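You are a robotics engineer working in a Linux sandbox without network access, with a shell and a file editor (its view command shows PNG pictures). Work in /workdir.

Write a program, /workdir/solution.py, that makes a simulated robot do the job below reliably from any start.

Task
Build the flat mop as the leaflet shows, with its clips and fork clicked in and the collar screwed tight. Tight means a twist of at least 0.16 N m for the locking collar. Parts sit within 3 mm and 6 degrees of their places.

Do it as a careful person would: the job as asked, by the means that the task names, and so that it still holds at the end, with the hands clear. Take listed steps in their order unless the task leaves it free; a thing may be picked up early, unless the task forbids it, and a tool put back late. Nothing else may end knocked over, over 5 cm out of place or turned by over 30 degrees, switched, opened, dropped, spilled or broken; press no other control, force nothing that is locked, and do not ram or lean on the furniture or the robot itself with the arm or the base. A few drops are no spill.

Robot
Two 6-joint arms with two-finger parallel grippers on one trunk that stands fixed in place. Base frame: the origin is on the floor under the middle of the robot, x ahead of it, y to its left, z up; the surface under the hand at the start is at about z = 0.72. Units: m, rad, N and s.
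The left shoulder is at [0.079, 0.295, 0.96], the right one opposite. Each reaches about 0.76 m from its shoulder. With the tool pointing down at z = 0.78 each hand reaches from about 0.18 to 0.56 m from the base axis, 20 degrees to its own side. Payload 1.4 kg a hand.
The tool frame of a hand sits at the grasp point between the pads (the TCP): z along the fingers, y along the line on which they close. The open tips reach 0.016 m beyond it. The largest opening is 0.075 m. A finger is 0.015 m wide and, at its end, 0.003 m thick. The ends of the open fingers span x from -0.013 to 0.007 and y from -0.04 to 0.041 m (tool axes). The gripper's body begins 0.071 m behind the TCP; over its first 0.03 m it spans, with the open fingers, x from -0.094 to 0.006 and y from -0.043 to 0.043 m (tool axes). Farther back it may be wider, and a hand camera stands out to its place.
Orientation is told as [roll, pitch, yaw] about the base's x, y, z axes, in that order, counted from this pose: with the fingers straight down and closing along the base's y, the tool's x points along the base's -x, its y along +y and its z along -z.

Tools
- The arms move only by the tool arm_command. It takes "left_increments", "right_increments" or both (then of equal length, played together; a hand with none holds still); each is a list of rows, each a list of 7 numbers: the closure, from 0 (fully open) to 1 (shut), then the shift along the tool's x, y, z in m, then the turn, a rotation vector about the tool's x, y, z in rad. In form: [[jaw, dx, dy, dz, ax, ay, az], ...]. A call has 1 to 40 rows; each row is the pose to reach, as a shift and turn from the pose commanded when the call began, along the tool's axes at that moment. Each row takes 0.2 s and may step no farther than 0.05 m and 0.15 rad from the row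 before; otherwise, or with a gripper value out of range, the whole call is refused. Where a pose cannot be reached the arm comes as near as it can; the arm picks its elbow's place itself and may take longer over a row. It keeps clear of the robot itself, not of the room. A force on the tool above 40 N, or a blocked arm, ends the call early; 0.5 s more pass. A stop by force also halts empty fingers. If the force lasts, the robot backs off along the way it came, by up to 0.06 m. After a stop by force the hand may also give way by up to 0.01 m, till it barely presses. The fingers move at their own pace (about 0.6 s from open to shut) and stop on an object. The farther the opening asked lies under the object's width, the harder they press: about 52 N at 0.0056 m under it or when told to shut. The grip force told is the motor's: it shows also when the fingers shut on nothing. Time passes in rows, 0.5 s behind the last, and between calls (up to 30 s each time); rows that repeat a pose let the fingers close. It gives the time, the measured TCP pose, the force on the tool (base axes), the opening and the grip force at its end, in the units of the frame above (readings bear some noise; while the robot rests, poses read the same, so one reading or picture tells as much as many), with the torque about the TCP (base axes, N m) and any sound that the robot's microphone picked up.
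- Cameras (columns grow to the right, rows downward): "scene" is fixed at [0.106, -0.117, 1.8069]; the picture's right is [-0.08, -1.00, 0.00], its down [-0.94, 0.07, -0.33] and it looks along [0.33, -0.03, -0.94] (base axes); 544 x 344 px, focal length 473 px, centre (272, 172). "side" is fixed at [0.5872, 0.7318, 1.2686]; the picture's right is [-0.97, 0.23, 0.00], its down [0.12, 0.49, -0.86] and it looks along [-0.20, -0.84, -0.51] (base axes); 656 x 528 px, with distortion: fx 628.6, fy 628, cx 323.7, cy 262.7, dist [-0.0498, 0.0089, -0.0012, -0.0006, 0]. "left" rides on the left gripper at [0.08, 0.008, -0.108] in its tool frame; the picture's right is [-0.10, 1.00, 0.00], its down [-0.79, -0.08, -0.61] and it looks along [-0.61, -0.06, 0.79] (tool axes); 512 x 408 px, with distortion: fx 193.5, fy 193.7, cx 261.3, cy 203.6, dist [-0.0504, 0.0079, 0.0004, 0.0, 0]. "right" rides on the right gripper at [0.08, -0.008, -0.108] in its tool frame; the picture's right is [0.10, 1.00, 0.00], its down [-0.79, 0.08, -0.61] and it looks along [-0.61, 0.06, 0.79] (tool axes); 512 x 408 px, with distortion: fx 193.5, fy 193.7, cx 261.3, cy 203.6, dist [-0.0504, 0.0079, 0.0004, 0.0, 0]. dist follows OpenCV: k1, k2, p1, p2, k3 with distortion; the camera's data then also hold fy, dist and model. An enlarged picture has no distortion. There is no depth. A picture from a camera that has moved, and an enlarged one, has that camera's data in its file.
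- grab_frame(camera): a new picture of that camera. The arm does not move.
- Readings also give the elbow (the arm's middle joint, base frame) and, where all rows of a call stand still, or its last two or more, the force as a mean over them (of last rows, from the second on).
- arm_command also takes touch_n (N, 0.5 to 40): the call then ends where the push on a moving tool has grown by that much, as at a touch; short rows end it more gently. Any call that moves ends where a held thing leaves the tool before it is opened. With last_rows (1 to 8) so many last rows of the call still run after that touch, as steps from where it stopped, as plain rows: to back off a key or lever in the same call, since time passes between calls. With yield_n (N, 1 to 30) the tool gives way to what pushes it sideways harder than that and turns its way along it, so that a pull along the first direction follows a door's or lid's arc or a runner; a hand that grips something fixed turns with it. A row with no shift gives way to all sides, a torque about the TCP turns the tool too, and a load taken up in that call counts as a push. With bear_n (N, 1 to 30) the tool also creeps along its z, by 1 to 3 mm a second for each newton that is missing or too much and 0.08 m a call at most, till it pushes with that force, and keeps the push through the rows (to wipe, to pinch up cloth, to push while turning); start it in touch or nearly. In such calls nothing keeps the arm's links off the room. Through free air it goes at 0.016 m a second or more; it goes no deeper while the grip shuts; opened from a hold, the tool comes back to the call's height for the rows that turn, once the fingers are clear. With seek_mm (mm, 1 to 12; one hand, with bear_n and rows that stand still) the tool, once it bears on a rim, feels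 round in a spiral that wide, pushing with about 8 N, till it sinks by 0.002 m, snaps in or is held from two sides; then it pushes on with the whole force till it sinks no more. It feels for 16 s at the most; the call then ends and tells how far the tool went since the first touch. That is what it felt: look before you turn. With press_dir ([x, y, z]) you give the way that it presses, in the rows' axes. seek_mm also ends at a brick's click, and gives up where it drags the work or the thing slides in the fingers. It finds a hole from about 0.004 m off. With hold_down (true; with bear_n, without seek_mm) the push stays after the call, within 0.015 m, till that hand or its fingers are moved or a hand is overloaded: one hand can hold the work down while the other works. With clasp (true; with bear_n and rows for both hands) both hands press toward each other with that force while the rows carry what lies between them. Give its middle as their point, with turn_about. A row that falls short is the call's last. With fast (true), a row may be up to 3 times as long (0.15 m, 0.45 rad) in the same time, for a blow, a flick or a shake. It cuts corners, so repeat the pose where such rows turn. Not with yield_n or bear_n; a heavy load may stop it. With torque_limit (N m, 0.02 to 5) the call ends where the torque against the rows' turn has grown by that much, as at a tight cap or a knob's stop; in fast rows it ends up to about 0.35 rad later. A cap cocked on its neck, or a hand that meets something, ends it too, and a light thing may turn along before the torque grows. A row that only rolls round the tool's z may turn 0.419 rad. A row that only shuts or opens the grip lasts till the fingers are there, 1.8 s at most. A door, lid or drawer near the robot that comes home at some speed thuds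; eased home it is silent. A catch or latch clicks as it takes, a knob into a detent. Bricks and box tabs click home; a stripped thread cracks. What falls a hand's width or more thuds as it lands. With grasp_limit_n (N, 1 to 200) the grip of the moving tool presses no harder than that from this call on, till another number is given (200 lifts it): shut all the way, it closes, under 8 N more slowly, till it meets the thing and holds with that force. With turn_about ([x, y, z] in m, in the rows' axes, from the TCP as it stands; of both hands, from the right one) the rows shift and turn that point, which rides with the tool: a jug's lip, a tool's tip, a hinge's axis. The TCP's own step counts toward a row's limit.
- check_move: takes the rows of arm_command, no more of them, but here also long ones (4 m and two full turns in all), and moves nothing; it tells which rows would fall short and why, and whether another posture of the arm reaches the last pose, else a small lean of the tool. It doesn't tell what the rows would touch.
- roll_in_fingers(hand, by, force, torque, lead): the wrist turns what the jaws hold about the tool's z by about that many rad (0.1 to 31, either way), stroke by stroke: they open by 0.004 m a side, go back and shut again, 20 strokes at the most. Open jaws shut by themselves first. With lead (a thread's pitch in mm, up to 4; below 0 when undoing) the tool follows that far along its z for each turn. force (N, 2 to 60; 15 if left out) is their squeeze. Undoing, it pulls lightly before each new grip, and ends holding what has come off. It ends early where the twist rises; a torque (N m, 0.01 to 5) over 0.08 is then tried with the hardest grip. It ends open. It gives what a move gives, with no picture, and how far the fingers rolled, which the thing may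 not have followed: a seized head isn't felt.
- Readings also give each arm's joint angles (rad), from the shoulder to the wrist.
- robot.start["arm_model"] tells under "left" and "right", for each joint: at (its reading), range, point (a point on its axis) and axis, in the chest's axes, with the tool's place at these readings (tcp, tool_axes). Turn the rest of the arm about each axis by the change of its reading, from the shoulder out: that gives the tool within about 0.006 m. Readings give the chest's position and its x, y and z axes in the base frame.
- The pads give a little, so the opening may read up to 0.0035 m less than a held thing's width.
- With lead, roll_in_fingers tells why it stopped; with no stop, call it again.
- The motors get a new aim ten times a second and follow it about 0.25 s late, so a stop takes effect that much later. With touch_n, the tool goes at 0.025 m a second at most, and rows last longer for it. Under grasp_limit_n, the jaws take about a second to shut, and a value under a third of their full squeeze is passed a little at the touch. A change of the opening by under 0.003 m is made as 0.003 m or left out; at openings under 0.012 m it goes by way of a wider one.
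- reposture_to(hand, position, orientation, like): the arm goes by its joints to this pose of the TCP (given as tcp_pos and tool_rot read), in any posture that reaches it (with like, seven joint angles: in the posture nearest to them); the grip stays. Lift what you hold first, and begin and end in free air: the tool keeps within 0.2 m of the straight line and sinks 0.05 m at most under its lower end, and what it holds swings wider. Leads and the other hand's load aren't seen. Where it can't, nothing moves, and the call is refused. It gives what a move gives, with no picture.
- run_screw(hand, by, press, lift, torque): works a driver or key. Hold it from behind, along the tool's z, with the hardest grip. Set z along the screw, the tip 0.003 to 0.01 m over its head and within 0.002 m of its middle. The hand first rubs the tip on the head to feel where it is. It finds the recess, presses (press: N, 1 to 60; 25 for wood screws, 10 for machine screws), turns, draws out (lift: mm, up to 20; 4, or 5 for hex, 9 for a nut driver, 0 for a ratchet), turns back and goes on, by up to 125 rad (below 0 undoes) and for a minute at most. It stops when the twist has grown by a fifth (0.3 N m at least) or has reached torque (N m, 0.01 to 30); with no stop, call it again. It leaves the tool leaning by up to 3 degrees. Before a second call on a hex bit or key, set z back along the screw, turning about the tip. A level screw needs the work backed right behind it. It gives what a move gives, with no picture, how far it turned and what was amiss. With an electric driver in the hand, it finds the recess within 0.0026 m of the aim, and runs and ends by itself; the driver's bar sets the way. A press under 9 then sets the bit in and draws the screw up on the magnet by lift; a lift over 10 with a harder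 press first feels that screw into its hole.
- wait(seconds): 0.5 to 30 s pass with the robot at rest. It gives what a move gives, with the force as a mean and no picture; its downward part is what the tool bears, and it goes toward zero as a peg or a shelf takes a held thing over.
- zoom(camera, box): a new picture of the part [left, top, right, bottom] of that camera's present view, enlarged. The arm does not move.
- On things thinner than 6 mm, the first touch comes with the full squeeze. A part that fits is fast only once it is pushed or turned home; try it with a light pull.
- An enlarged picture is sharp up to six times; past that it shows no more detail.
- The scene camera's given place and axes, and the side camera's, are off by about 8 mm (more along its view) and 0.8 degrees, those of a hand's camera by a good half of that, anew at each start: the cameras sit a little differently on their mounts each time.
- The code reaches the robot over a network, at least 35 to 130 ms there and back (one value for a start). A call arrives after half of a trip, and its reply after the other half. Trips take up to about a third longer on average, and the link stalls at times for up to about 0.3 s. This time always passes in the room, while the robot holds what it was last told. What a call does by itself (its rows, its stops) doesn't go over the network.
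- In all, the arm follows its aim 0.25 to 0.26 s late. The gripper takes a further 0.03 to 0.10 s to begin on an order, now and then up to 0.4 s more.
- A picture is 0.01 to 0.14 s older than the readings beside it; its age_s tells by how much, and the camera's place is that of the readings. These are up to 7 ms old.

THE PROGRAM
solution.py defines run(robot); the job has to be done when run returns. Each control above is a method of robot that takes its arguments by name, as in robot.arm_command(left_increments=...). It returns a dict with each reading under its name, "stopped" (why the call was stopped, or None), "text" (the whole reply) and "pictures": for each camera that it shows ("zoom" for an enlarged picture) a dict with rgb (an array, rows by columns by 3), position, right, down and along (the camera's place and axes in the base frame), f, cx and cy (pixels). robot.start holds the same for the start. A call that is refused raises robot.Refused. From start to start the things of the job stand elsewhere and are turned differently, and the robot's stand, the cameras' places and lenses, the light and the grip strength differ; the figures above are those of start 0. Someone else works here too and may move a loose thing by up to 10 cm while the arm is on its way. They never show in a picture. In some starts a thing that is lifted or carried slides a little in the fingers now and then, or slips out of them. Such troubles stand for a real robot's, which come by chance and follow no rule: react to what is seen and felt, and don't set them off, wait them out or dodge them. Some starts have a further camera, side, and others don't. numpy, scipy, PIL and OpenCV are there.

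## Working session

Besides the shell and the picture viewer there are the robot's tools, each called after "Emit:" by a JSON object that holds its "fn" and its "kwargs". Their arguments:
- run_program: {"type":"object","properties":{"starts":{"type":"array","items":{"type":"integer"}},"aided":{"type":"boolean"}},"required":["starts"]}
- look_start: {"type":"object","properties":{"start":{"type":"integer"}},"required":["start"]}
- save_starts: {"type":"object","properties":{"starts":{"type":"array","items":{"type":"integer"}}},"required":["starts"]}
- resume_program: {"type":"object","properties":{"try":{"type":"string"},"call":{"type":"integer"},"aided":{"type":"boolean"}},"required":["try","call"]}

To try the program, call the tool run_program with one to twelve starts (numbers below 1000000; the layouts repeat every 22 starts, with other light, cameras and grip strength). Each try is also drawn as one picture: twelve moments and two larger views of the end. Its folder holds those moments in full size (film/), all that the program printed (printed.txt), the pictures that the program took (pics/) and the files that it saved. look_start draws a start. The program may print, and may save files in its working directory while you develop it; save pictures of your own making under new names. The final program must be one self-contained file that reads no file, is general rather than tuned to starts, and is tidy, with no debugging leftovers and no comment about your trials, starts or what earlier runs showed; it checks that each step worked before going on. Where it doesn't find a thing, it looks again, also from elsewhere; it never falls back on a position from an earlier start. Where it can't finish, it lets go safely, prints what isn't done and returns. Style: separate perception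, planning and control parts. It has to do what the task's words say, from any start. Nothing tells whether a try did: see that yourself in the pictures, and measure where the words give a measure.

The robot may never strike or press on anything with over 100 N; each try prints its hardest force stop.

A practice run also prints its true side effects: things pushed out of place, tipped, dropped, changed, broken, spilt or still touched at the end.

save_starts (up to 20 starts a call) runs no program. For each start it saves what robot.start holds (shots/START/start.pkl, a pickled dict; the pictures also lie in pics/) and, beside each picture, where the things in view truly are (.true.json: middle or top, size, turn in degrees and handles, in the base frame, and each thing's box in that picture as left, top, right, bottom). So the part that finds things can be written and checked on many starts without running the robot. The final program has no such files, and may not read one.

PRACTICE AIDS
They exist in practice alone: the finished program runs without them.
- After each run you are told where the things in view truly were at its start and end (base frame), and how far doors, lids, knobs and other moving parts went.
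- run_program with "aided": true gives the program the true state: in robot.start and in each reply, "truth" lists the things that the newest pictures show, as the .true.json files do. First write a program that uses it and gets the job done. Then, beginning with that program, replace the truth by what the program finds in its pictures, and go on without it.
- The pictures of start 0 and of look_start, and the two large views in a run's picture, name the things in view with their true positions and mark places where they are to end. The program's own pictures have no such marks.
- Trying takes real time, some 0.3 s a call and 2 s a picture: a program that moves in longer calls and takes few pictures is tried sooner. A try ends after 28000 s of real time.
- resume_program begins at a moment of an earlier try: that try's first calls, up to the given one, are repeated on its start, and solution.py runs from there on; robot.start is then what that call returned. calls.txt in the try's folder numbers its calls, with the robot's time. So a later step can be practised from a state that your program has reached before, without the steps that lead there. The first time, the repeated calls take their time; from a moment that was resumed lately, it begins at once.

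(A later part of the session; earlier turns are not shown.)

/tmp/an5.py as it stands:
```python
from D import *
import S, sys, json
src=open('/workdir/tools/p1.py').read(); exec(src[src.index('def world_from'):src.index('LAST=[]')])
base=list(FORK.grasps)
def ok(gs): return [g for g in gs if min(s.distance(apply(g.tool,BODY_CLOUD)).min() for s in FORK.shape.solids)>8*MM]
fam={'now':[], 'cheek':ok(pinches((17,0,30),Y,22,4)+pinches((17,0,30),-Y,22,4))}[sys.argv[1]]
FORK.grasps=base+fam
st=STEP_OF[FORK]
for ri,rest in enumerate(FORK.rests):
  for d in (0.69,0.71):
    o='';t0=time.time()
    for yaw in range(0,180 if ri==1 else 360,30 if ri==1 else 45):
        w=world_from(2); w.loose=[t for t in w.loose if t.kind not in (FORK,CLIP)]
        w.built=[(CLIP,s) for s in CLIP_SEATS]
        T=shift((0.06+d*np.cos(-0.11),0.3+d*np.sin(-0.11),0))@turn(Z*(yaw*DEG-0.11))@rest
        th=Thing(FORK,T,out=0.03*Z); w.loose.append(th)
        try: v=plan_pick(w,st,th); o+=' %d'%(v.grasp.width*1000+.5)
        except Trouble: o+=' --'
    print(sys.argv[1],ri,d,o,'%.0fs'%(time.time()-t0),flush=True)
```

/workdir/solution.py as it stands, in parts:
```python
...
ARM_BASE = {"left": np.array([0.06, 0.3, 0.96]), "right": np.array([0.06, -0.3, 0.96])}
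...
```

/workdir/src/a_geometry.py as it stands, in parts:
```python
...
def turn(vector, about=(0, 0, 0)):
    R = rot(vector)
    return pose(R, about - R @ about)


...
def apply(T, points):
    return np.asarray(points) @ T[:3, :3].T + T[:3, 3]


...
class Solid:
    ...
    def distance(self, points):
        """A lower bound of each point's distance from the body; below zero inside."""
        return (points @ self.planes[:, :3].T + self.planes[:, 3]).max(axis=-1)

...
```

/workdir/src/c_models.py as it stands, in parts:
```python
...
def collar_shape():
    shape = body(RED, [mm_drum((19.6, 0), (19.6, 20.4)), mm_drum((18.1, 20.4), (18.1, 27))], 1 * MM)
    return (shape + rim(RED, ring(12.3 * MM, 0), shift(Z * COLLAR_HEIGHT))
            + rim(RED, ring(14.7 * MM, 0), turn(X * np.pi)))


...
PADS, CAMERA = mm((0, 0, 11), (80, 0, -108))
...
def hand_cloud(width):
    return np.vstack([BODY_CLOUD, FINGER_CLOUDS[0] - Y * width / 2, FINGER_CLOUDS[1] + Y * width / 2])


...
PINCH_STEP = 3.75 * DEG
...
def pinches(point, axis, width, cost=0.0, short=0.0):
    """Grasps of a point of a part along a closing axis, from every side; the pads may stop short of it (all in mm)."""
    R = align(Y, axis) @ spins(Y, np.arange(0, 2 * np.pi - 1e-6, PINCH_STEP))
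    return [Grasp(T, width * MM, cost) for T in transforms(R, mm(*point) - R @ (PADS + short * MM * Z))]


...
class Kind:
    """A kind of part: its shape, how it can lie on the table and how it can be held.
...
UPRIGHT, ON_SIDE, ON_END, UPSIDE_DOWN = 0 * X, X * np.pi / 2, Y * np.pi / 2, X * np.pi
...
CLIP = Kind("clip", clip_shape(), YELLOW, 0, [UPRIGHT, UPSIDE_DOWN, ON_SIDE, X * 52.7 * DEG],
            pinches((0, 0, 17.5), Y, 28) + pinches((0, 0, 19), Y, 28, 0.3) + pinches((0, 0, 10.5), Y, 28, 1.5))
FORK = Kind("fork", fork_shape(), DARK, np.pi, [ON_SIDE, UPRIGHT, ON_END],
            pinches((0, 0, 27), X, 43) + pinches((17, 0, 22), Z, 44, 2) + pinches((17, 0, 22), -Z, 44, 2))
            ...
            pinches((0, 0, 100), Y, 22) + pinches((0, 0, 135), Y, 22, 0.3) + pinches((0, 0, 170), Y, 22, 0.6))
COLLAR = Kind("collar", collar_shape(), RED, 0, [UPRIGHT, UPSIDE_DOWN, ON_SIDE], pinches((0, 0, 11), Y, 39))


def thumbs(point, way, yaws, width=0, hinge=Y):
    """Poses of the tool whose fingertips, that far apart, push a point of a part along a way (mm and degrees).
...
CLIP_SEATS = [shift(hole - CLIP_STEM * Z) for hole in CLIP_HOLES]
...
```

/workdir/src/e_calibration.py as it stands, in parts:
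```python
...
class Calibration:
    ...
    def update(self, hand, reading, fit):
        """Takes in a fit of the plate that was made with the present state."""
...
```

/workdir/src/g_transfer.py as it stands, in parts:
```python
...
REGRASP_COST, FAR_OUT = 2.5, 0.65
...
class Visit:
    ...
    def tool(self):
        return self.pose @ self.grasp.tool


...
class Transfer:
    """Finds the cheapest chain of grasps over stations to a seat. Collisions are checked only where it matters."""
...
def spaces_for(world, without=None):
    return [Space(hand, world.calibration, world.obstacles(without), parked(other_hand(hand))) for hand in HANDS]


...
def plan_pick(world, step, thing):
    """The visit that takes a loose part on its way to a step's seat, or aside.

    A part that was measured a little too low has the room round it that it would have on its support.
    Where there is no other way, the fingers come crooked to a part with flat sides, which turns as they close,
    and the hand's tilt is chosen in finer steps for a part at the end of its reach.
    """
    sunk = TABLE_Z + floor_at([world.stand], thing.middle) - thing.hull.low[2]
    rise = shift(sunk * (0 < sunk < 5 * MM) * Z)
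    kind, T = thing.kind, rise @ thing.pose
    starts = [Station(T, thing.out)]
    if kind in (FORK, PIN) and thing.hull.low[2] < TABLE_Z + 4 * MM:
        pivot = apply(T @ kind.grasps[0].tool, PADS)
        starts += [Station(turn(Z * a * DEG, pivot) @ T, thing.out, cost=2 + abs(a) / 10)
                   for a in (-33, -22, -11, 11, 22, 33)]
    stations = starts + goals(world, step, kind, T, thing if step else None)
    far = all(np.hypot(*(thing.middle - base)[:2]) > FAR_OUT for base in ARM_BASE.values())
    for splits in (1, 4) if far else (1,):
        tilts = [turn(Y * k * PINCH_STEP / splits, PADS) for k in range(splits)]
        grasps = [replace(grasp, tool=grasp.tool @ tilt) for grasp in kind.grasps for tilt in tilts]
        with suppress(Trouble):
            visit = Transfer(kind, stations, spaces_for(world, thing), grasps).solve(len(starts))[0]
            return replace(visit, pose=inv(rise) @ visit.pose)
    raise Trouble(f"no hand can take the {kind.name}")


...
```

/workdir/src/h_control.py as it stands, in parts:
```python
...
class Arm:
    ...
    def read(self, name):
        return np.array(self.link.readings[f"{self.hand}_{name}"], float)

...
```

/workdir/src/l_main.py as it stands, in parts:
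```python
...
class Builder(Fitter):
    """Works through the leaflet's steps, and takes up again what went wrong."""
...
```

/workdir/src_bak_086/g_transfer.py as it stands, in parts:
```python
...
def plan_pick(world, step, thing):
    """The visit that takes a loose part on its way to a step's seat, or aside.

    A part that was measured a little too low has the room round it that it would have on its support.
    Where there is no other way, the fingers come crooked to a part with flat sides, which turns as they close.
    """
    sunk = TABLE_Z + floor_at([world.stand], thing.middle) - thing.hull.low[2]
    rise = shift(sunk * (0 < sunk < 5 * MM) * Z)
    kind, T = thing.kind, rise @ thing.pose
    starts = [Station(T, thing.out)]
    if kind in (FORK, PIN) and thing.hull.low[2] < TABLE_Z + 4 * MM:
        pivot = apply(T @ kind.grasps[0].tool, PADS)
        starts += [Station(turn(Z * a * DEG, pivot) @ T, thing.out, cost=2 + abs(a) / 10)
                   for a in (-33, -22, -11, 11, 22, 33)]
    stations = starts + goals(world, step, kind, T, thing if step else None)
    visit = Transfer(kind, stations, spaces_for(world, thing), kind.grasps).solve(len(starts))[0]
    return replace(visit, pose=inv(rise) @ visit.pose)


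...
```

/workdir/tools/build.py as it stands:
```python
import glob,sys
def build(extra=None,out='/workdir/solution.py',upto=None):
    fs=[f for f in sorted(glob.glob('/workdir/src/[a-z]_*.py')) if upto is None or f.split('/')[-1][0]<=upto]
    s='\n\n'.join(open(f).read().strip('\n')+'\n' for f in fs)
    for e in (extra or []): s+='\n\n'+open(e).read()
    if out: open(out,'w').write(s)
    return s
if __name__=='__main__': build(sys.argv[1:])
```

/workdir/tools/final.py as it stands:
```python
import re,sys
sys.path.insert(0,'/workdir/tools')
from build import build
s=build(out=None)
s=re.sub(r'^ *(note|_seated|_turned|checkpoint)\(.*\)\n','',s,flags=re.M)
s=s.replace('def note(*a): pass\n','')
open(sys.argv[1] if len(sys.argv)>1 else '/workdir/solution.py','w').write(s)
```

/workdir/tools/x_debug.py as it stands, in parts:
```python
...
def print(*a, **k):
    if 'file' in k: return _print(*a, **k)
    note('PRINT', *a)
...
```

```bash
cd /workdir; python - <<'EOF'
p='src/c_models.py'; s=open(p).read()
s=s.replace('''COLLAR = Kind("collar", collar_shape(), RED, 0, [UPRIGHT, UPSIDE_DOWN, ON_SIDE], pinches((0, 0, 11), Y, 39))
''','''COLLAR = Kind("collar", collar_shape(), RED, 0, [UPRIGHT, UPSIDE_DOWN, ON_SIDE], pinches((0, 0, 11), Y, 39))
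FAR_GRASPS = {FORK: [grasp for sign in (1, -1) for grasp in pinches((17, 0, 30), sign * Y, 22, 4)
                     if grasp.tool[2, 2] < 0]}
''',1)
open(p,'w').write(s)
p='src/g_transfer.py'; s=open(p).read()
s=s.replace('''    Where there is no other way, the fingers come crooked to a part with flat sides, which turns as they close,
    and the hand's tilt is chosen in finer steps for a part at the end of its reach.
''','''    Where there is no other way, the fingers come crooked to a part with flat sides, which turns as they close.
    For a part at the end of its reach, the hand's tilt is chosen in finer steps and among further grasps.
''',1)
old=s[s.index("    for splits in (1, 4) if far else (1,):"):s.index("        with suppress(Trouble):\n            visit = Transfer(kind, stations, spaces_for(world, thing), grasps)")]
new='''    finer = [replace(grasp, tool=grasp.tool @ turn(Y * k * PINCH_STEP / 4, PADS))
             for grasp in kind.grasps + FAR_GRASPS.get(kind, []) for k in range(4 * far)]
    for grasps in filter(None, (kind.grasps, finer)):
'''
s=s.replace(old,new,1)
open(p,'w').write(s)
EOF
sed -i "s/^fam=.*/fam=[]/" /tmp/an5.py; cat >> /tmp/an5.py <<'EOF'
ds=[min(s.distance(apply(g.tool,hand_cloud(0.024))).min() for s in FORK.shape.solids) for g in FAR_GRASPS[FORK]]
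print(np.round(np.array(ds)*1000,1))
EOF
tools/py /tmp/an5.py now; sed -n 1,60p tools/x_debug.py
```

```text
now 0 0.69  44 44 43 44 44 43 43 43 6s
now 0 0.71  44 44 -- 44 44 44 43 44 6s
now 1 0.69  22 43 43 43 43 43 4s
now 1 0.71  22 22 43 43 43 22 7s
now 2 0.69  -- 44 44 44 22 44 44 44 5s
now 2 0.71  -- 44 44 44 22 44 44 44 6s
[ 1.1  1.1  1.1  1.1  1.1  1.1  1.1  1.1  1.1  1.1  1.1  1.1  1.1  1.1  1.1  1.1  1.1  1.1  1.1  1.1  1.1  1.1  1.1  1.1  1.1  1.1  1.1  1.1  1.1  1.1  1.1  1.1  1.1
  1.1  1.1  1.1  1.1  1.1  1.1  1.1  1.1  1.1  1.1  1.1  1.1  1.1  1.1  1.1  1.1  1.1  1.1  1.1  1.1  1.1  1.1  1.1  1.1  1.1  1.1  1.1  1.1  1.1  1.1  1.1  1.1  1.1
  1.1  1.1  1.1  1.1  1.1  1.1  1.1  1.1  1.1  1.1  1.1  1.1  1.1  1.1  1.1  1.1  1.1  1.1  1.1  1.1  0.4 -0.8 -0.8 -0.8 -1.7 -3.9 -4.4 -4.4 -4.4 -4.4]
import pickle, time, os, sys, traceback, json
np.set_printoptions(precision=2, suppress=True, linewidth=200)
_LOG = open('log.txt', 'w'); _N = [0]; _W = [None]; _TRUTH = {}; _FITS = []
def note(*a):
    print('[%d %.0fs]' % (_N[0], time.process_time()), *[('%.3f' % x if isinstance(x, float) else x) for x in a], file=_LOG, flush=True)
_call = Link.call
def _logged(self, name, **kw):
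    _N[0] += 1
    r = _call(self, name, **kw)
    for t in r.get('truth', []):
        if 'size' in t: _TRUTH.setdefault(t['name'], []).append((_N[0], t))
    if name != 'zoom':
        h = 'left' if 'left_increments' in kw else 'right'
        opts = {k: v for k, v in kw.items() if 'increments' not in k}
        txt = r['text']; lines = [l for l in txt.split('\n') if 'out of reach' in l or not l.startswith(('left', 'right', 'time', 'chest', 'head', 'stops so'))]
        rows = kw.get(h + '_increments', [])
        if opts or r['stopped'] or len(rows) == 1 or lines:
            note('  cmd', h, len(rows), {k: (np.round(v, 2) if isinstance(v, list) else v) for k, v in opts.items()}, 'F', np.array(r[h + '_wrist_force']), 'T', np.array(r[h + '_torque']), 'w %.1f' % (r[h + '_gripper_width'] * 1000), '|', ' / '.join(lines)[:400])
    return r
Link.call = _logged
KN={'mop plate':PLATE,'cloth clip':CLIP,'swivel fork':FORK,'handle socket':SOCKET,'pivot pin':PIN,'handle tube':TUBE,'locking collar':COLLAR,'handle stand':STAND}
def _truth(kind, middle):
    name = [n for n, k in KN.items() if k is kind]
    ts = _TRUTH.get(name[0], []) if name else []
    if not ts: return ''
    ts = [t for n, t in ts if n >= ts[-1][0] - (8 if kind is CLIP else 0)]
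    t = min(ts[::-1], key=lambda t: np.linalg.norm(t['centre'] - middle))
    return 'err %s true %s yaw %s tilt %s' % (((middle - t['centre']) * 1000).round(1), t['centre'], t['yaw'], t['tilt'])
def _save(view, shape, T, txt, blockers=()):
    im = ((np.clip(view.image, 0, 255) / 255) ** 0.65 * 255).astype(np.uint8)
    e = visible_edges(shape, T, view, blockers)
    for p, w in zip(e.uv, e.weight): cv2.circle(im, (int(round(p[0])), int(round(p[1]))), 1, (0, 255, 0) if w == 1 else (255, 0, 255), -1)
    cv2.putText(im, txt, (4, 22), 0, 0.7, (255, 255, 0), 2)
    cv2.imwrite('fit_%03d_%s.jpg' % (_N[0], txt.split()[0]), im[..., ::-1])
def _plain(x):
    if isinstance(x, View): return dict(_view=cv2.imencode('.png', x.rgb)[1], camera=x.camera, f=x.f, centre=x.centre, chroma=x.table_chroma, blockers=_plain(x.blockers))
    if isinstance(x, Solid): return dict(_solid=x.corners.astype(np.float32), planes=x.planes.astype(np.float32))
    if isinstance(x, (list, tuple)): return [_plain(y) for y in x]
    return x
_vinit = View.__init__
def _vkeep(self, rgb, *a, **k): _vinit(self, rgb, *a, **k); self.rgb = rgb
View.__init__ = _vkeep
def _record(tag, **k):
    os.makedirs('rec', exist_ok=True); pickle.dump({n: _plain(v) for n, v in k.items()}, open('rec/%03d_%s.pkl' % (_N[0], tag), 'wb'))
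_fit = fit_edges
def fit_edges(shape, T, views, *a, **k):
    f = _fit(shape, T, views, *a, **k); _FITS.append((f, shape, views)); del _FITS[:-40]; return f
def _wrap(name, last=False):
    inner = globals()[name]
    def outer(*a, **k):
        del _FITS[:]
        res = None
        try:
            res = inner(*a, **k); return res
        finally:
            if _FITS:
                f, shape, views = _FITS[-1] if last else max(_FITS, key=lambda x: x[0].score)
                if name == 'sight_load':
                    _record('load', view=a[0], tool=a[1], kind=a[2].kind.name, pose=a[2].pose, gripped=a[2].gripped, width=a[2].width, blockers=a[3], result=res and res.pose, truth=_truth(a[2].kind, apply(a[1] @ a[2].pose, a[2].kind.middle)))
                    if res is not None: f = min((x[0] for x in _FITS), key=lambda f: np.abs(inv(a[1]) @ f.pose @ shift(-PADS) @ a[2].gripped - res.pose).max())
```

```bash
cd /workdir; sed -i 's/if grasp.tool\[2, 2\] < 0\]}/if grasp.tool[2, 2] < -0.5]}/' src/c_models.py; tools/py /tmp/an5.py now; cat > tools/x_full.py <<'EOF'
@guarded
def run(robot):
    robot.start.setdefault('pictures', {})
    for c in ('scene', 'left', 'right'): robot.start['pictures'].update(robot.grab_frame(camera=c)['pictures'])
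    w = Builder(robot); _W[0] = w
    w.world.built = [(CLIP, s) for s in CLIP_SEATS]
    _p = w.proceed
    def proceed():
        if len(w.world.built) >= 5 and w.last.secured: w.done = True; print('enough')
        else: _p()
    w.proceed = proceed
    w.build()
EOF
python tools/build.py tools/x_debug.py tools/x_full.py
```

```text
now 0 0.69  44 44 43 44 44 43 43 43 5s
now 0 0.71  44 44 -- 44 44 44 43 44 5s
now 1 0.69  22 43 43 43 43 43 4s
now 1 0.71  22 22 43 43 43 22 7s
now 2 0.69  -- 44 44 44 22 44 44 44 5s
now 2 0.71  -- 44 44 44 22 44 44 44 6s
[ 1.1  1.1  1.1  1.1  1.1  1.1  1.1  1.1  1.1  1.1  1.1  1.1  1.1  1.1  1.1  1.1  1.1  1.1  1.1  1.1  1.1  1.1  1.1  1.1  1.1  1.1  1.1  1.1  1.1  1.1  1.1  1.1  1.1
  1.1  1.1  1.1  1.1  1.1  1.1  1.1  1.1  1.1  1.1  1.1  1.1  1.1  1.1  1.1  1.1  1.1  1.1  1.1  1.1  1.1  1.1  1.1  1.1  1.1  1.1  1.1  1.1  1.1  0.4 -0.8]
```

Emit:
{"fn": "resume_program", "kwargs": {"try": "108_start222", "call": 262, "aided": true}}

```text
start 222: the program ran to its end; ended at 768 s after 190 calls; force stops 0; side effects: none; picture: runs/109_start222/film.png
truly, at the start (base frame, m): mop plate middle [0.344, -0.077, 0.729], turned 164.0 degrees; handle socket middle [0.305, -0.205, 0.759], turned -100.0 degrees; pivot pin middle [0.41, 0.112, 0.728], turned -94.0 degrees; handle tube middle [0.563, -0.331, 0.834], turned -55.0 degrees; cloth clip middle [0.443, 0.187, 0.73], turned 107.0 degrees; cloth clip middle [0.54, -0.062, 0.73], turned -99.0 degrees; cloth clip middle [0.506, 0.059, 0.73], turned -36.0 degrees; cloth clip middle [0.643, 0.147, 0.73], turned -79.0 degrees; swivel fork middle [0.727, 0.165, 0.736], turned 65.0 degrees; locking collar middle [0.342, -0.33, 0.733], turned -22.0 degrees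; brown card box lid flap middle [0.533, 0.325, 0.721], turned to 0.0 degrees (shut 90.0, open 0.0); brown card box right lid wing middle [0.432, 0.421, 0.721], turned to 0.0 degrees (shut 90.0, open 0.0); brown card box lid middle [0.533, 0.424, 0.721], turned to 0.0 degrees (shut 90.0, open 0.0); brown card box right back ear middle [0.422, 0.528, 0.721], turned to 0.0 degrees (shut 90.0, open 0.0); brown card box left lid wing middle [0.634, 0.421, 0.721], turned to 0.0 degrees (shut 90.0, open 0.0); brown card box back wall middle [0.533, 0.528, 0.721], turned to -0.0 degrees (shut 90.0, open 0.0)
truly, at the end (base frame, m): mop plate middle [0.343, -0.078, 0.729], turned 164.0 degrees; handle socket middle [0.305, -0.205, 0.759], turned -100.0 degrees; pivot pin middle [0.41, 0.112, 0.728], turned -94.0 degrees; handle tube middle [0.563, -0.331, 0.834], turned -55.0 degrees; cloth clip middle [0.441, -0.082, 0.739], turned 152.0 degrees; cloth clip middle [0.246, -0.074, 0.739], turned 171.0 degrees; cloth clip middle [0.258, -0.03, 0.739], turned 21.0 degrees; cloth clip middle [0.429, -0.126, 0.739], turned -63.0 degrees; swivel fork middle [0.343, -0.078, 0.751], turned 164.0 degrees; locking collar middle [0.342, -0.33, 0.733], turned -22.0 degrees; handle stand middle [0.563, -0.331, 0.745], turned -55.0 degrees; brown card box right lid wing middle [0.432, 0.421, 0.721], turned to 0.0 degrees (shut 90.0, open 0.0); brown card box right back ear middle [0.422, 0.528, 0.721], turned to 0.0 degrees (shut 90.0, open 0.0); brown card box lid flap middle [0.533, 0.325, 0.721], turned to 0.0 degrees (shut 90.0, open 0.0); brown card box lid middle [0.533, 0.424, 0.721], turned to 0.0 degrees (shut 90.0, open 0.0)
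truly, parts that move: brown card box lid flap turns from 90 (shut) to 0 (open) degrees: 0 at the start, 0 to 0 on the way, 0 at the end; brown card box right lid wing turns from 90 (shut) to 0 (open) degrees: 0 at the start, 0 to 0 on the way, 0 at the end; brown card box lid turns from 90 (shut) to 0 (open) degrees: 0 at the start, 0 to 0 on the way, 0 at the end; brown card box right back ear turns from 90 (shut) to 0 (open) degrees: 0 at the start, 0 to 0 on the way, 0 at the end; brown card box left lid wing turns from 90 (shut) to 0 (open) degrees: 0 at the start, 0 to 0 on the way, 0 at the end; brown card box back wall turns from 90 (shut) to 0 (open) degrees: -0 at the start, -0 to -0 on the way, -0 at the end; brown card box left back ear turns from 90 (shut) to 0 (open) degrees: 0 at the start, 0 to 0 on the way, 0 at the end; brown card box right side turns from 90 (shut) to 0 (open) degrees: 0 at the start, 0 to 0 on the way, 0 at the end
```

```bash
cd /workdir; cat runs/109_start222/printed.txt; grep -v "settle\|lead" runs/109_start222/log.txt | cut -c1-190 | tail -70
```

```text
[128 64s]   search stand [0.72]
[128 66s]   search collar [0.8 0.2]
[128 67s]   search pin [0.86]
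[128 68s]   search fork [0.7]
[128 69s]   search socket [0.84]
[128 69s]   found tube 0.650 [ 0.57 -0.33  0.83] err [9.7 2.8 0.7] true [0.563, -0.331, 0.834] yaw -55.0 tilt 0
[128 69s]   found collar 0.803 [ 0.35 -0.33  0.73] err [9.6 0.  0.9] true [0.342, -0.33, 0.733] yaw -22.0 tilt 0
[128 69s]   found pin 0.856 [0.42 0.11 0.73] err [ 7.   0.1 -0. ] true [0.41, 0.112, 0.728] yaw -94.0 tilt 0
[128 69s]   found fork 0.702 [0.77 0.22 0.74] err [4.2 1.9 0.7] true [0.766, 0.222, 0.741] yaw -41.0 tilt 90
[128 69s]   found socket 0.840 [ 0.31 -0.2   0.76] err [8.5 1.  0.2] true [0.305, -0.205, 0.759] yaw -100.0 tilt 0
[128 69s]   found stand 0.715 [ 0.57 -0.33  0.75] err [10.7  1.3  0.7] true [0.563, -0.331, 0.745] yaw -55.0 tilt 0
[128 69s]   found leaflet 0.702 [ 0.77 -0.45  0.86] 
[128 69s]   wall -0.681
[128 69s] CHECKPOINT step 4
[128 71s] plan l59,l-29,r0,r0 at [0.75 0.23 0.76] crooked spare 21
[129 71s]   cmd left 1 {} F [ 0.9 -1.3  0.1] T [-0.01 -0.01  0.04] w 42.0 | 
[132 72s]   thing 0.69 0.53 n209 fork err [11.1 -0.6  4.9] true [0.766, 0.222, 0.741] yaw -41.0 tilt 90 yaw 172.7
[137 72s] pick miss [ 4.23 -0.92 -0.25]
[138 72s] pick miss [-0.27 -0.15 -0.08]
[139 72s] pick miss [-0.05 -0.33 -2.02]
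[140 72s]   cmd left 1 {} F [1.1 0.6 0.3] T [0.   0.05 0.01] w 21.2 | 
[142 72s]    slid? 0.430 0.494 [-2.75 -0.81  1.94] -1.926
[142 72s]    slid? 0.430 0.494 [-2.75 -0.81  1.94] -1.926
[142 73s]    slid? 0.430 0.494 [-2.75 -0.81  1.94] -1.926
[142 73s]   load 0.69 0.37 n86 [-2.33 -0.95  1.31  0.59 -0.36 -0.17] err [10.9  0.3  6.4] true [0.765, 0.221, 0.755] yaw 22.0 tilt 88
[142 73s] plan l-30,r0,r0 at [0.33 0.08 0.76]  spare 175
[144 74s]    slid? 0.536 0.778 [-2.87 -0.78  2.08] -1.813
[144 74s]   load 0.83 0.90 n99 [-2.87 -0.78  2.08  0.99 -1.81  0.72] err [ 8.   2.2 -0.3] true [0.306, 0.052, 0.76] yaw 59.0 tilt 5
[147 74s] down [ 1.44 -2.8   0.59] [ 1.4 -0.5 -4. ]
[149 74s]   cmd left 1 {} F [-0.9  0.7  1. ] T [-0.01  0.02 -0.01] w 38.0 | 
[151 75s]   thing 0.86 0.91 n151 fork err [8.1 2.9 0.4] true [0.314, 0.055, 0.742] yaw 61.0 tilt 0 yaw 61.2
[151 75s] plan r0,r0 at [0.32 0.06 0.76]  spare 81
[153 75s]   cmd right 1 {} F [ 0.7  0.9 -0.3] T [-0.01  0.03 -0.04] w 63.0 | 
[156 75s]   thing 0.94 0.87 n175 fork err [9.  0.5 0.1] true [0.314, 0.055, 0.742] yaw 61.0 tilt 0 yaw 60.6
[158 75s] pick miss [-1.47 -1.47 -0.19]
[159 75s] pick miss [ 0.41 -0.4  -0.35]
[160 75s] pick miss [-0.01  0.68 -0.74]
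[161 75s]   cmd right 1 {} F [1.1 1.4 0.7] T [-0.04  0.04  0.  ] w 42.8 | 
[163 76s]    slid? 0.844 0.883 [ 1.42 -0.03 -1.04] -0.640
[163 76s]   load 0.92 0.86 n155 [ 1.21 -0.02 -0.79 -0.06 -0.28 -0.07] err [ 7.9 -0.3  0.2] true [0.312, 0.053, 0.763] yaw 61.0 tilt 1
[163 76s] plan r0 at [ 0.35 -0.08  0.77]  spare 127
[163 76s] CHECKPOINT holding
[166 76s]    slid? 0.756 0.757 [ 1.15  0.02 -0.69] 0.157
[166 76s]   load 0.93 0.69 n153 [ 1.17  0.02 -0.71  0.03 -0.02  0.01] err [ 9.2  0.6 -1.2] true [0.343, -0.077, 0.773] yaw 164.0 tilt 0
[167 76s]   plate 0.94 0.97 n240 err [ 9.4  0.4 -0.5] true [0.343, -0.078, 0.729] yaw 164.0 tilt 0 yaw -15.8
[167 76s]    fused [-0.03  0.    0.02] [-0.01 -0.02 -0.  ] of [-0.31  0.23  0.41]
[167 76s] line 0 [ 0.52 -1.11  8.41] [0.21 0.29 0.08]
[171 77s]    slid? 0.751 0.766 [ 1.57 -0.07 -1.35] -0.352
[171 77s]   load 0.91 0.71 n155 [ 1.19  0.01 -0.74  0.05 -0.04 -0.06] err [ 8.8  0.3 -1. ] true [0.344, -0.078, 0.765] yaw 165.0 tilt 0
[172 77s]   plate 0.92 0.96 n256 err [ 8.9  0.4 -0.1] true [0.343, -0.078, 0.729] yaw 164.0 tilt 0 yaw -15.8
[172 77s]    fused [-0.02  0.01  0.  ] [-0.01 -0.01 -0.  ] of [-0.02  0.22  0.06]
[172 77s] line 1 [-0.88 -0.27  0.14] [-0.16  0.18 -0.25]
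[177 77s]    slid? 0.744 0.762 [ 1.31 -0.05 -0.94] -0.076
[177 77s]   load 0.90 0.71 n155 [ 1.21  0.   -0.79  0.14 -0.02 -0.1 ] err [ 9.3  0.2 -0.6] true [0.342, -0.078, 0.765] yaw 164.0 tilt 0
[178 77s]   plate 0.92 0.97 n252 err [ 9.2  0.4 -0.2] true [0.343, -0.078, 0.729] yaw 164.0 tilt 0 yaw -15.8
[178 77s]    fused [-0.02  0.01  0.01] [-0.02 -0.01 -0.01] of [-0.17  0.16  0.14]
[178 77s] line 2 [0.71 0.38 0.66] [-0.04  0.08  0.12]
[179 77s] IN fork entered 8.461 of 12.000 [ 0.2 -0.1 -3.3]
[179 77s] LACK 0.539 [ 0.2 -0.1 -3.3]
[180 77s] PRESS 9 [351.99 -76.08 755.85] [ -2.1  -1.6 -10.6] False
[181 77s] PRESS 14 [351.75 -76.31 755.3 ] [  0.9  -0.1 -15. ] False
[182 77s]   cmd right 4 {} F [-0.4  1.9 18.4] T [-0.08 -0.21 -0.05] w 42.8 | heard: snap
[182 77s] PRESS 18 [351.56 -76.   754.12] [  0.4  -1.9 -18.4] True
[184 77s]   cmd right 1 {} F [-0.1  0.6  0.6] T [-0.03 -0.02 -0.03] w 58.8 | 
[186 78s]   plate 0.87 0.90 n234 err [7.9 1.1 0.3] true [0.343, -0.078, 0.729] yaw 164.0 tilt 0 yaw -15.7
[186 78s]    fused [-0.01  0.02 -0.02] [-0.12  0.01 -0.01] of [ 0.08 -0.01 -0.27]
[187 78s] SEATED fork [ 0.38 -1.01 -1.75 -3.35 -0.73 -0.06] 0.783 err [7.9 1.  0.2] true [0.343, -0.078, 0.751] yaw 164.0 tilt 0
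[187 78s] PRINT The fork has clicked in.
[187 78s] PRINT enough
[187 78s] END
```

```bash
cd /workdir; python - <<'EOF'
p='src/g_transfer.py'; s=open(p).read()
old=s[s.index("    far = all(np.hypot"):s.index("        with suppress(Trouble):\n            visit = Transfer(kind, stations, spaces_for(world, thing), grasps)")]
new='''    choices = [kind.grasps]
    if all(np.hypot(*(thing.middle - base)[:2]) > FAR_OUT for base in ARM_BASE.values()):
        choices.append([replace(grasp, tool=grasp.tool @ turn(Y * k * PINCH_STEP / 4, PADS))
                        for grasp in kind.grasps + FAR_GRASPS.get(kind, []) for k in range(4)])
    for grasps in choices:
'''
s=s.replace(old,new,1); open(p,'w').write(s)
EOF
tools/py /tmp/an5.py now | head -6; python tools/final.py; python tools/lint.py solution.py; cp solution.py final_110.py; rm -rf src_bak_110; cp -r src src_bak_110; diff final_108.py solution.py; grep -n "note(\|checkpoint\|_turned\|pickle\|open(" solution.py
```

```text
now 0 0.69  44 44 43 44 44 43 43 43 6s
now 0 0.71  44 44 -- 44 44 44 43 44 6s
now 1 0.69  22 43 43 43 43 43 5s
now 1 0.71  22 22 43 43 43 22 7s
now 2 0.69  -- 44 44 44 22 44 44 44 6s
now 2 0.71  -- 44 44 44 22 44 44 44 6s
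unused top run
2964 lines; over 120: 0 over 125: 0 max 120
529a530,531
> FAR_GRASPS = {FORK: [grasp for sign in (1, -1) for grasp in pinches((17, 0, 30), sign * Y, 22, 4)
>                      if grasp.tool[2, 2] < -0.5]}
1786,1787c1788,1789
<     Where there is no other way, the fingers come crooked to a part with flat sides, which turns as they close,
<     and the hand's tilt is chosen in finer steps for a part at the end of its reach.
---
>     Where there is no other way, the fingers come crooked to a part with flat sides, which turns as they close.
>     For a part at the end of its reach, the hand's tilt is chosen in finer steps and among further grasps.
1798,1801c1800,1804
<     far = all(np.hypot(*(thing.middle - base)[:2]) > FAR_OUT for base in ARM_BASE.values())
<     for splits in (1, 4) if far else (1,):
<         tilts = [turn(Y * k * PINCH_STEP / splits, PADS) for k in range(splits)]
<         grasps = [replace(grasp, tool=grasp.tool @ tilt) for grasp in kind.grasps for tilt in tilts]
---
>     choices = [kind.grasps]
>     if all(np.hypot(*(thing.middle - base)[:2]) > FAR_OUT for base in ARM_BASE.values()):
>         choices.append([replace(grasp, tool=grasp.tool @ turn(Y * k * PINCH_STEP / 4, PADS))
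>                         for grasp in kind.grasps + FAR_GRASPS.get(kind, []) for k in range(4)])
>     for grasps in choices:
Exception ignored on flushing sys.stdout:
BrokenPipeError: [Errno 32] Broken pipe
```

Emit:
{"fn": "run_program", "kwargs": {"starts": [216,217,218,219,220,221,223,224,225,226,244,266]}}

```text
start 216: the program ran to its end; ended at 1569 s after 914 calls; force stops 0; side effects: none; picture: runs/110_start216/film.png
truly, at the start (base frame, m): mop plate middle [0.385, -0.1, 0.729], turned -82.0 degrees; handle socket middle [0.444, 0.133, 0.759], turned 97.0 degrees; pivot pin middle [0.337, 0.261, 0.728], turned -135.0 degrees; handle tube middle [0.523, -0.194, 0.834], turned -111.0 degrees; cloth clip middle [0.641, 0.208, 0.73], turned 152.0 degrees; cloth clip middle [0.56, 0.081, 0.73], turned -29.0 degrees; cloth clip middle [0.536, 0.243, 0.73], turned -160.0 degrees; cloth clip middle [0.37, 0.42, 0.73], turned -66.0 degrees; swivel fork middle [0.341, 0.116, 0.736], turned 115.0 degrees; locking collar middle [0.626, -0.009, 0.733], turned 86.0 degrees; handle stand middle [0.523, -0.194, 0.745], turned -111.0 degrees; brown card box lid flap middle [0.533, 0.475, 0.721], turned to 0.0 degrees (shut 90.0, open 0.0); brown card box right lid wing middle [0.432, 0.571, 0.721], turned to 0.0 degrees (shut 90.0, open 0.0)
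truly, at the end (base frame, m): mop plate middle [0.386, -0.102, 0.729], turned -83.0 degrees; handle socket middle [0.386, -0.102, 0.783], turned 94.0 degrees; pivot pin middle [0.384, -0.091, 0.762], turned 97.0 degrees; handle tube middle [0.386, -0.102, 0.888], turned -90.0 degrees; cloth clip middle [0.374, -0.199, 0.739], turned 110.0 degrees; cloth clip middle [0.351, -0.01, 0.739], turned 152.0 degrees; cloth clip middle [0.397, -0.005, 0.739], turned -9.0 degrees; cloth clip middle [0.42, -0.193, 0.739], turned 139.0 degrees; swivel fork middle [0.386, -0.102, 0.751], turned 97.0 degrees; locking collar middle [0.386, -0.102, 0.817], turned -57.0 degrees; brown card box right lid wing middle [0.432, 0.571, 0.721], turned to 0.0 degrees (shut 90.0, open 0.0); handle stand middle [0.522, -0.193, 0.745], turned -111.0 degrees; brown card box lid flap middle [0.533, 0.475, 0.721], turned to 0.0 degrees (shut 90.0, open 0.0)
truly, parts that move: brown card box lid flap turns from 90 (shut) to 0 (open) degrees: 0 at the start, 0 to 0 on the way, 0 at the end; brown card box right lid wing turns from 90 (shut) to 0 (open) degrees: 0 at the start, 0 to 0 on the way, 0 at the end; brown card box lid turns from 90 (shut) to 0 (open) degrees: 0 at the start, 0 to 0 on the way, 0 at the end; brown card box left lid wing turns from 90 (shut) to 0 (open) degrees: 0 at the start, 0 to 0 on the way, 0 at the end; brown card box right back ear turns from 90 (shut) to 0 (open) degrees: 0 at the start, 0 to 0 on the way, 0 at the end; brown card box back wall turns from 90 (shut) to 0 (open) degrees: -0 at the start, -0 to -0 on the way, -0 at the end
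The clip has clicked in.
Trouble: the fingers missed the clip.
The clip has clicked in.
The clip has clicked in.
The clip has clicked in.
The fork has clicked in.
The socket is on.
The pin is on.
The tube is on.
The collar is on.
The collar has taken a twist of 0.22 N m.
Done.

start 217: the program ran to its end; ended at 1453 s after 887 calls; force stops 0; side effects: none; picture: runs/110_start217/film.png
truly, at the start (base frame, m): mop plate middle [0.382, -0.069, 0.729], turned 158.0 degrees; handle socket middle [0.653, -0.023, 0.759], turned -83.0 degrees; pivot pin middle [0.594, -0.396, 0.728], turned 161.0 degrees; handle tube middle [0.545, -0.261, 0.834], turned -61.0 degrees; cloth clip middle [0.344, 0.193, 0.73], turned 14.0 degrees; cloth clip middle [0.688, 0.231, 0.73], turned -14.0 degrees; cloth clip middle [0.588, -0.158, 0.73], turned 56.0 degrees; cloth clip middle [0.46, 0.163, 0.73], turned 111.0 degrees; swivel fork middle [0.548, 0.07, 0.736], turned 178.0 degrees; locking collar middle [0.5, -0.381, 0.733], turned -7.0 degrees; brown card box right back ear middle [0.472, 0.528, 0.721], turned to 0.0 degrees (shut 90.0, open 0.0); brown card box right lid wing middle [0.482, 0.421, 0.721], turned to 0.0 degrees (shut 90.0, open 0.0); brown card box right side middle [0.472, 0.637, 0.721], turned to 0.0 degrees (shut 90.0, open 0.0); brown card box back wall middle [0.583, 0.528, 0.721], turned to -0.0 degrees (shut 90.0, open 0.0); brown card box lid middle [0.583, 0.424, 0.721], turned to 0.0 degrees (shut 90.0, open 0.0); brown card box middle [0.583, 0.636, 0.721], turned 180.0 degrees
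truly, at the end (base frame, m): mop plate middle [0.383, -0.07, 0.729], turned 157.0 degrees; handle socket middle [0.383, -0.07, 0.783], turned -27.0 degrees; pivot pin middle [0.393, -0.074, 0.762], turned -24.0 degrees; handle tube middle [0.383, -0.069, 0.888], turned -49.0 degrees; cloth clip middle [0.305, -0.011, 0.739], turned -144.0 degrees; cloth clip middle [0.461, -0.128, 0.739], turned 52.0 degrees; cloth clip middle [0.479, -0.086, 0.739], turned -145.0 degrees; cloth clip middle [0.287, -0.053, 0.739], turned -15.0 degrees; swivel fork middle [0.383, -0.07, 0.751], turned -24.0 degrees; locking collar middle [0.383, -0.07, 0.817], turned -26.0 degrees; brown card box right lid wing middle [0.482, 0.421, 0.721], turned to 0.0 degrees (shut 90.0, open 0.0); brown card box right back ear middle [0.472, 0.528, 0.721], turned to 0.0 degrees (shut 90.0, open 0.0); handle stand middle [0.544, -0.261, 0.745], turned -61.0 degrees
truly, parts that move: brown card box right back ear turns from 90 (shut) to 0 (open) degrees: 0 at the start, 0 to 0 on the way, 0 at the end; brown card box right lid wing turns from 90 (shut) to 0 (open) degrees: 0 at the start, 0 to 0 on the way, 0 at the end; brown card box right side turns from 90 (shut) to 0 (open) degrees: 0 at the start, 0 to 0 on the way, 0 at the end; brown card box back wall turns from 90 (shut) to 0 (open) degrees: -0 at the start, -0 to -0 on the way, -0 at the end; brown card box lid turns from 90 (shut) to 0 (open) degrees: 0 at the start, 0 to 0 on the way, 0 at the end; brown card box lid flap turns from 90 (shut) to 0 (open) degrees: 0 at the start, 0 to 0 on the way, 0 at the end; brown card box left lid wing turns from 90 (shut) to 0 (open) degrees: 0 at the start, 0 to 0 on the way, 0 at the end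; brown card box left back ear turns from 90 (shut) to 0 (open) degrees: 0 at the start, 0 to 0 on the way, 0 at the end
The clip has clicked in.
The clip has clicked in.
The clip has clicked in.
The clip has clicked in.
The fork has clicked in.
The socket is on.
The pin is on.
The tube is on.
The collar is on.
The collar has taken a twist of 0.22 N m.
Done.

start 218: the program ran to its end; ended at 1630 s after 955 calls; force stops 0; side effects: none; picture: runs/110_start218/film.png
truly, at the start (base frame, m): mop plate middle [0.387, -0.145, 0.729], turned -89.0 degrees; handle socket middle [0.491, -0.117, 0.759], turned -68.0 degrees; pivot pin middle [0.546, 0.022, 0.728], turned 151.0 degrees; handle tube middle [0.448, -0.359, 0.834], turned -98.0 degrees; cloth clip middle [0.503, 0.107, 0.73], turned -140.0 degrees; cloth clip middle [0.429, 0.057, 0.73], turned -156.0 degrees; cloth clip middle [0.584, -0.232, 0.73], turned -83.0 degrees; cloth clip middle [0.607, -0.126, 0.73], turned -57.0 degrees; swivel fork middle [0.26, -0.018, 0.736], turned -130.0 degrees; locking collar middle [0.545, -0.333, 0.733], turned -104.0 degrees; brown card box right back ear middle [0.422, 0.428, 0.721], turned to 0.0 degrees (shut 90.0, open 0.0); brown card box right side middle [0.422, 0.537, 0.721], turned to 0.0 degrees (shut 90.0, open 0.0); brown card box right lid wing middle [0.432, 0.321, 0.721], turned to 0.0 degrees (shut 90.0, open 0.0); handle stand middle [0.448, -0.359, 0.745], turned -98.0 degrees; brown card box back wall middle [0.533, 0.428, 0.721], turned to -0.0 degrees (shut 90.0, open 0.0); brown card box right front ear middle [0.422, 0.646, 0.721], turned to -0.0 degrees (shut 90.0, open 0.0)
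truly, at the end (base frame, m): mop plate middle [0.382, -0.161, 0.729], turned -91.0 degrees; handle socket middle [0.382, -0.161, 0.783], turned 87.0 degrees; pivot pin middle [0.382, -0.15, 0.762], turned 90.0 degrees; handle tube middle [0.383, -0.161, 0.888], turned 87.0 degrees; cloth clip middle [0.36, -0.066, 0.739], turned -173.0 degrees; cloth clip middle [0.406, -0.066, 0.739], turned -131.0 degrees; cloth clip middle [0.404, -0.256, 0.739], turned 128.0 degrees; cloth clip middle [0.358, -0.256, 0.739], turned -130.0 degrees; swivel fork middle [0.382, -0.161, 0.751], turned 90.0 degrees; locking collar middle [0.382, -0.161, 0.817], turned -53.0 degrees; handle stand middle [0.448, -0.359, 0.745], turned -98.0 degrees; brown card box right back ear middle [0.422, 0.428, 0.721], turned to 0.0 degrees (shut 90.0, open 0.0); brown card box right lid wing middle [0.432, 0.321, 0.721], turned to 0.0 degrees (shut 90.0, open 0.0); brown card box right side middle [0.422, 0.537, 0.721], turned to 0.0 degrees (shut 90.0, open 0.0); brown card box lid middle [0.533, 0.324, 0.721], turned to 0.0 degrees (shut 90.0, open 0.0); brown card box back wall middle [0.533, 0.428, 0.721], turned to -0.0 degrees (shut 90.0, open 0.0)
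truly, parts that move: brown card box right back ear turns from 90 (shut) to 0 (open) degrees: 0 at the start, 0 to 0 on the way, 0 at the end; brown card box right side turns from 90 (shut) to 0 (open) degrees: 0 at the start, 0 to 0 on the way, 0 at the end; brown card box right lid wing turns from 90 (shut) to 0 (open) degrees: 0 at the start, 0 to 0 on the way, 0 at the end; brown card box back wall turns from 90 (shut) to 0 (open) degrees: -0 at the start, -0 to -0 on the way, -0 at the end; brown card box right front ear turns from 90 (shut) to 0 (open) degrees: -0 at the start, -0 to -0 on the way, -0 at the end; brown card box lid turns from 90 (shut) to 0 (open) degrees: 0 at the start, 0 to 0 on the way, 0 at the end; brown card box lid flap turns from 90 (shut) to 0 (open) degrees: 0 at the start, 0 to 0 on the way, 0 at the end; brown card box left lid wing turns from 90 (shut) to 0 (open) degrees: 0 at the start, 0 to 0 on the way, 0 at the end
The clip has clicked in.
The clip has clicked in.
The clip has clicked in.
The clip has clicked in.
The fork has clicked in.
The socket is on.
The pin is on.
The tube is on.
The collar is on.
The collar has taken a twist of 0.23 N m.
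Done.

start 219: the program ran to its end; ended at 1499 s after 884 calls; force stops 0; side effects: none; picture: runs/110_start219/film.png
truly, at the start (base frame, m): mop plate middle [0.355, -0.146, 0.729], turned -2.0 degrees; handle socket middle [0.501, -0.444, 0.759], turned 24.0 degrees; pivot pin middle [0.614, -0.129, 0.728], turned -179.0 degrees; handle tube middle [0.467, -0.291, 0.834], turned -107.0 degrees; cloth clip middle [0.472, -0.015, 0.73], turned -23.0 degrees; cloth clip middle [0.544, 0.009, 0.73], turned -151.0 degrees; cloth clip middle [0.506, 0.063, 0.73], turned -21.0 degrees; cloth clip middle [0.591, -0.182, 0.73], turned -13.0 degrees; swivel fork middle [0.459, 0.188, 0.736], turned 116.0 degrees; locking collar middle [0.48, -0.378, 0.733], turned 41.0 degrees; brown card box lid flap middle [0.533, 0.275, 0.721], turned to 0.0 degrees (shut 90.0, open 0.0); handle stand middle [0.467, -0.291, 0.745], turned -107.0 degrees; brown card box right lid wing middle [0.432, 0.371, 0.721], turned to 0.0 degrees (shut 90.0, open 0.0); brown card box lid middle [0.533, 0.374, 0.721], turned to 0.0 degrees (shut 90.0, open 0.0)
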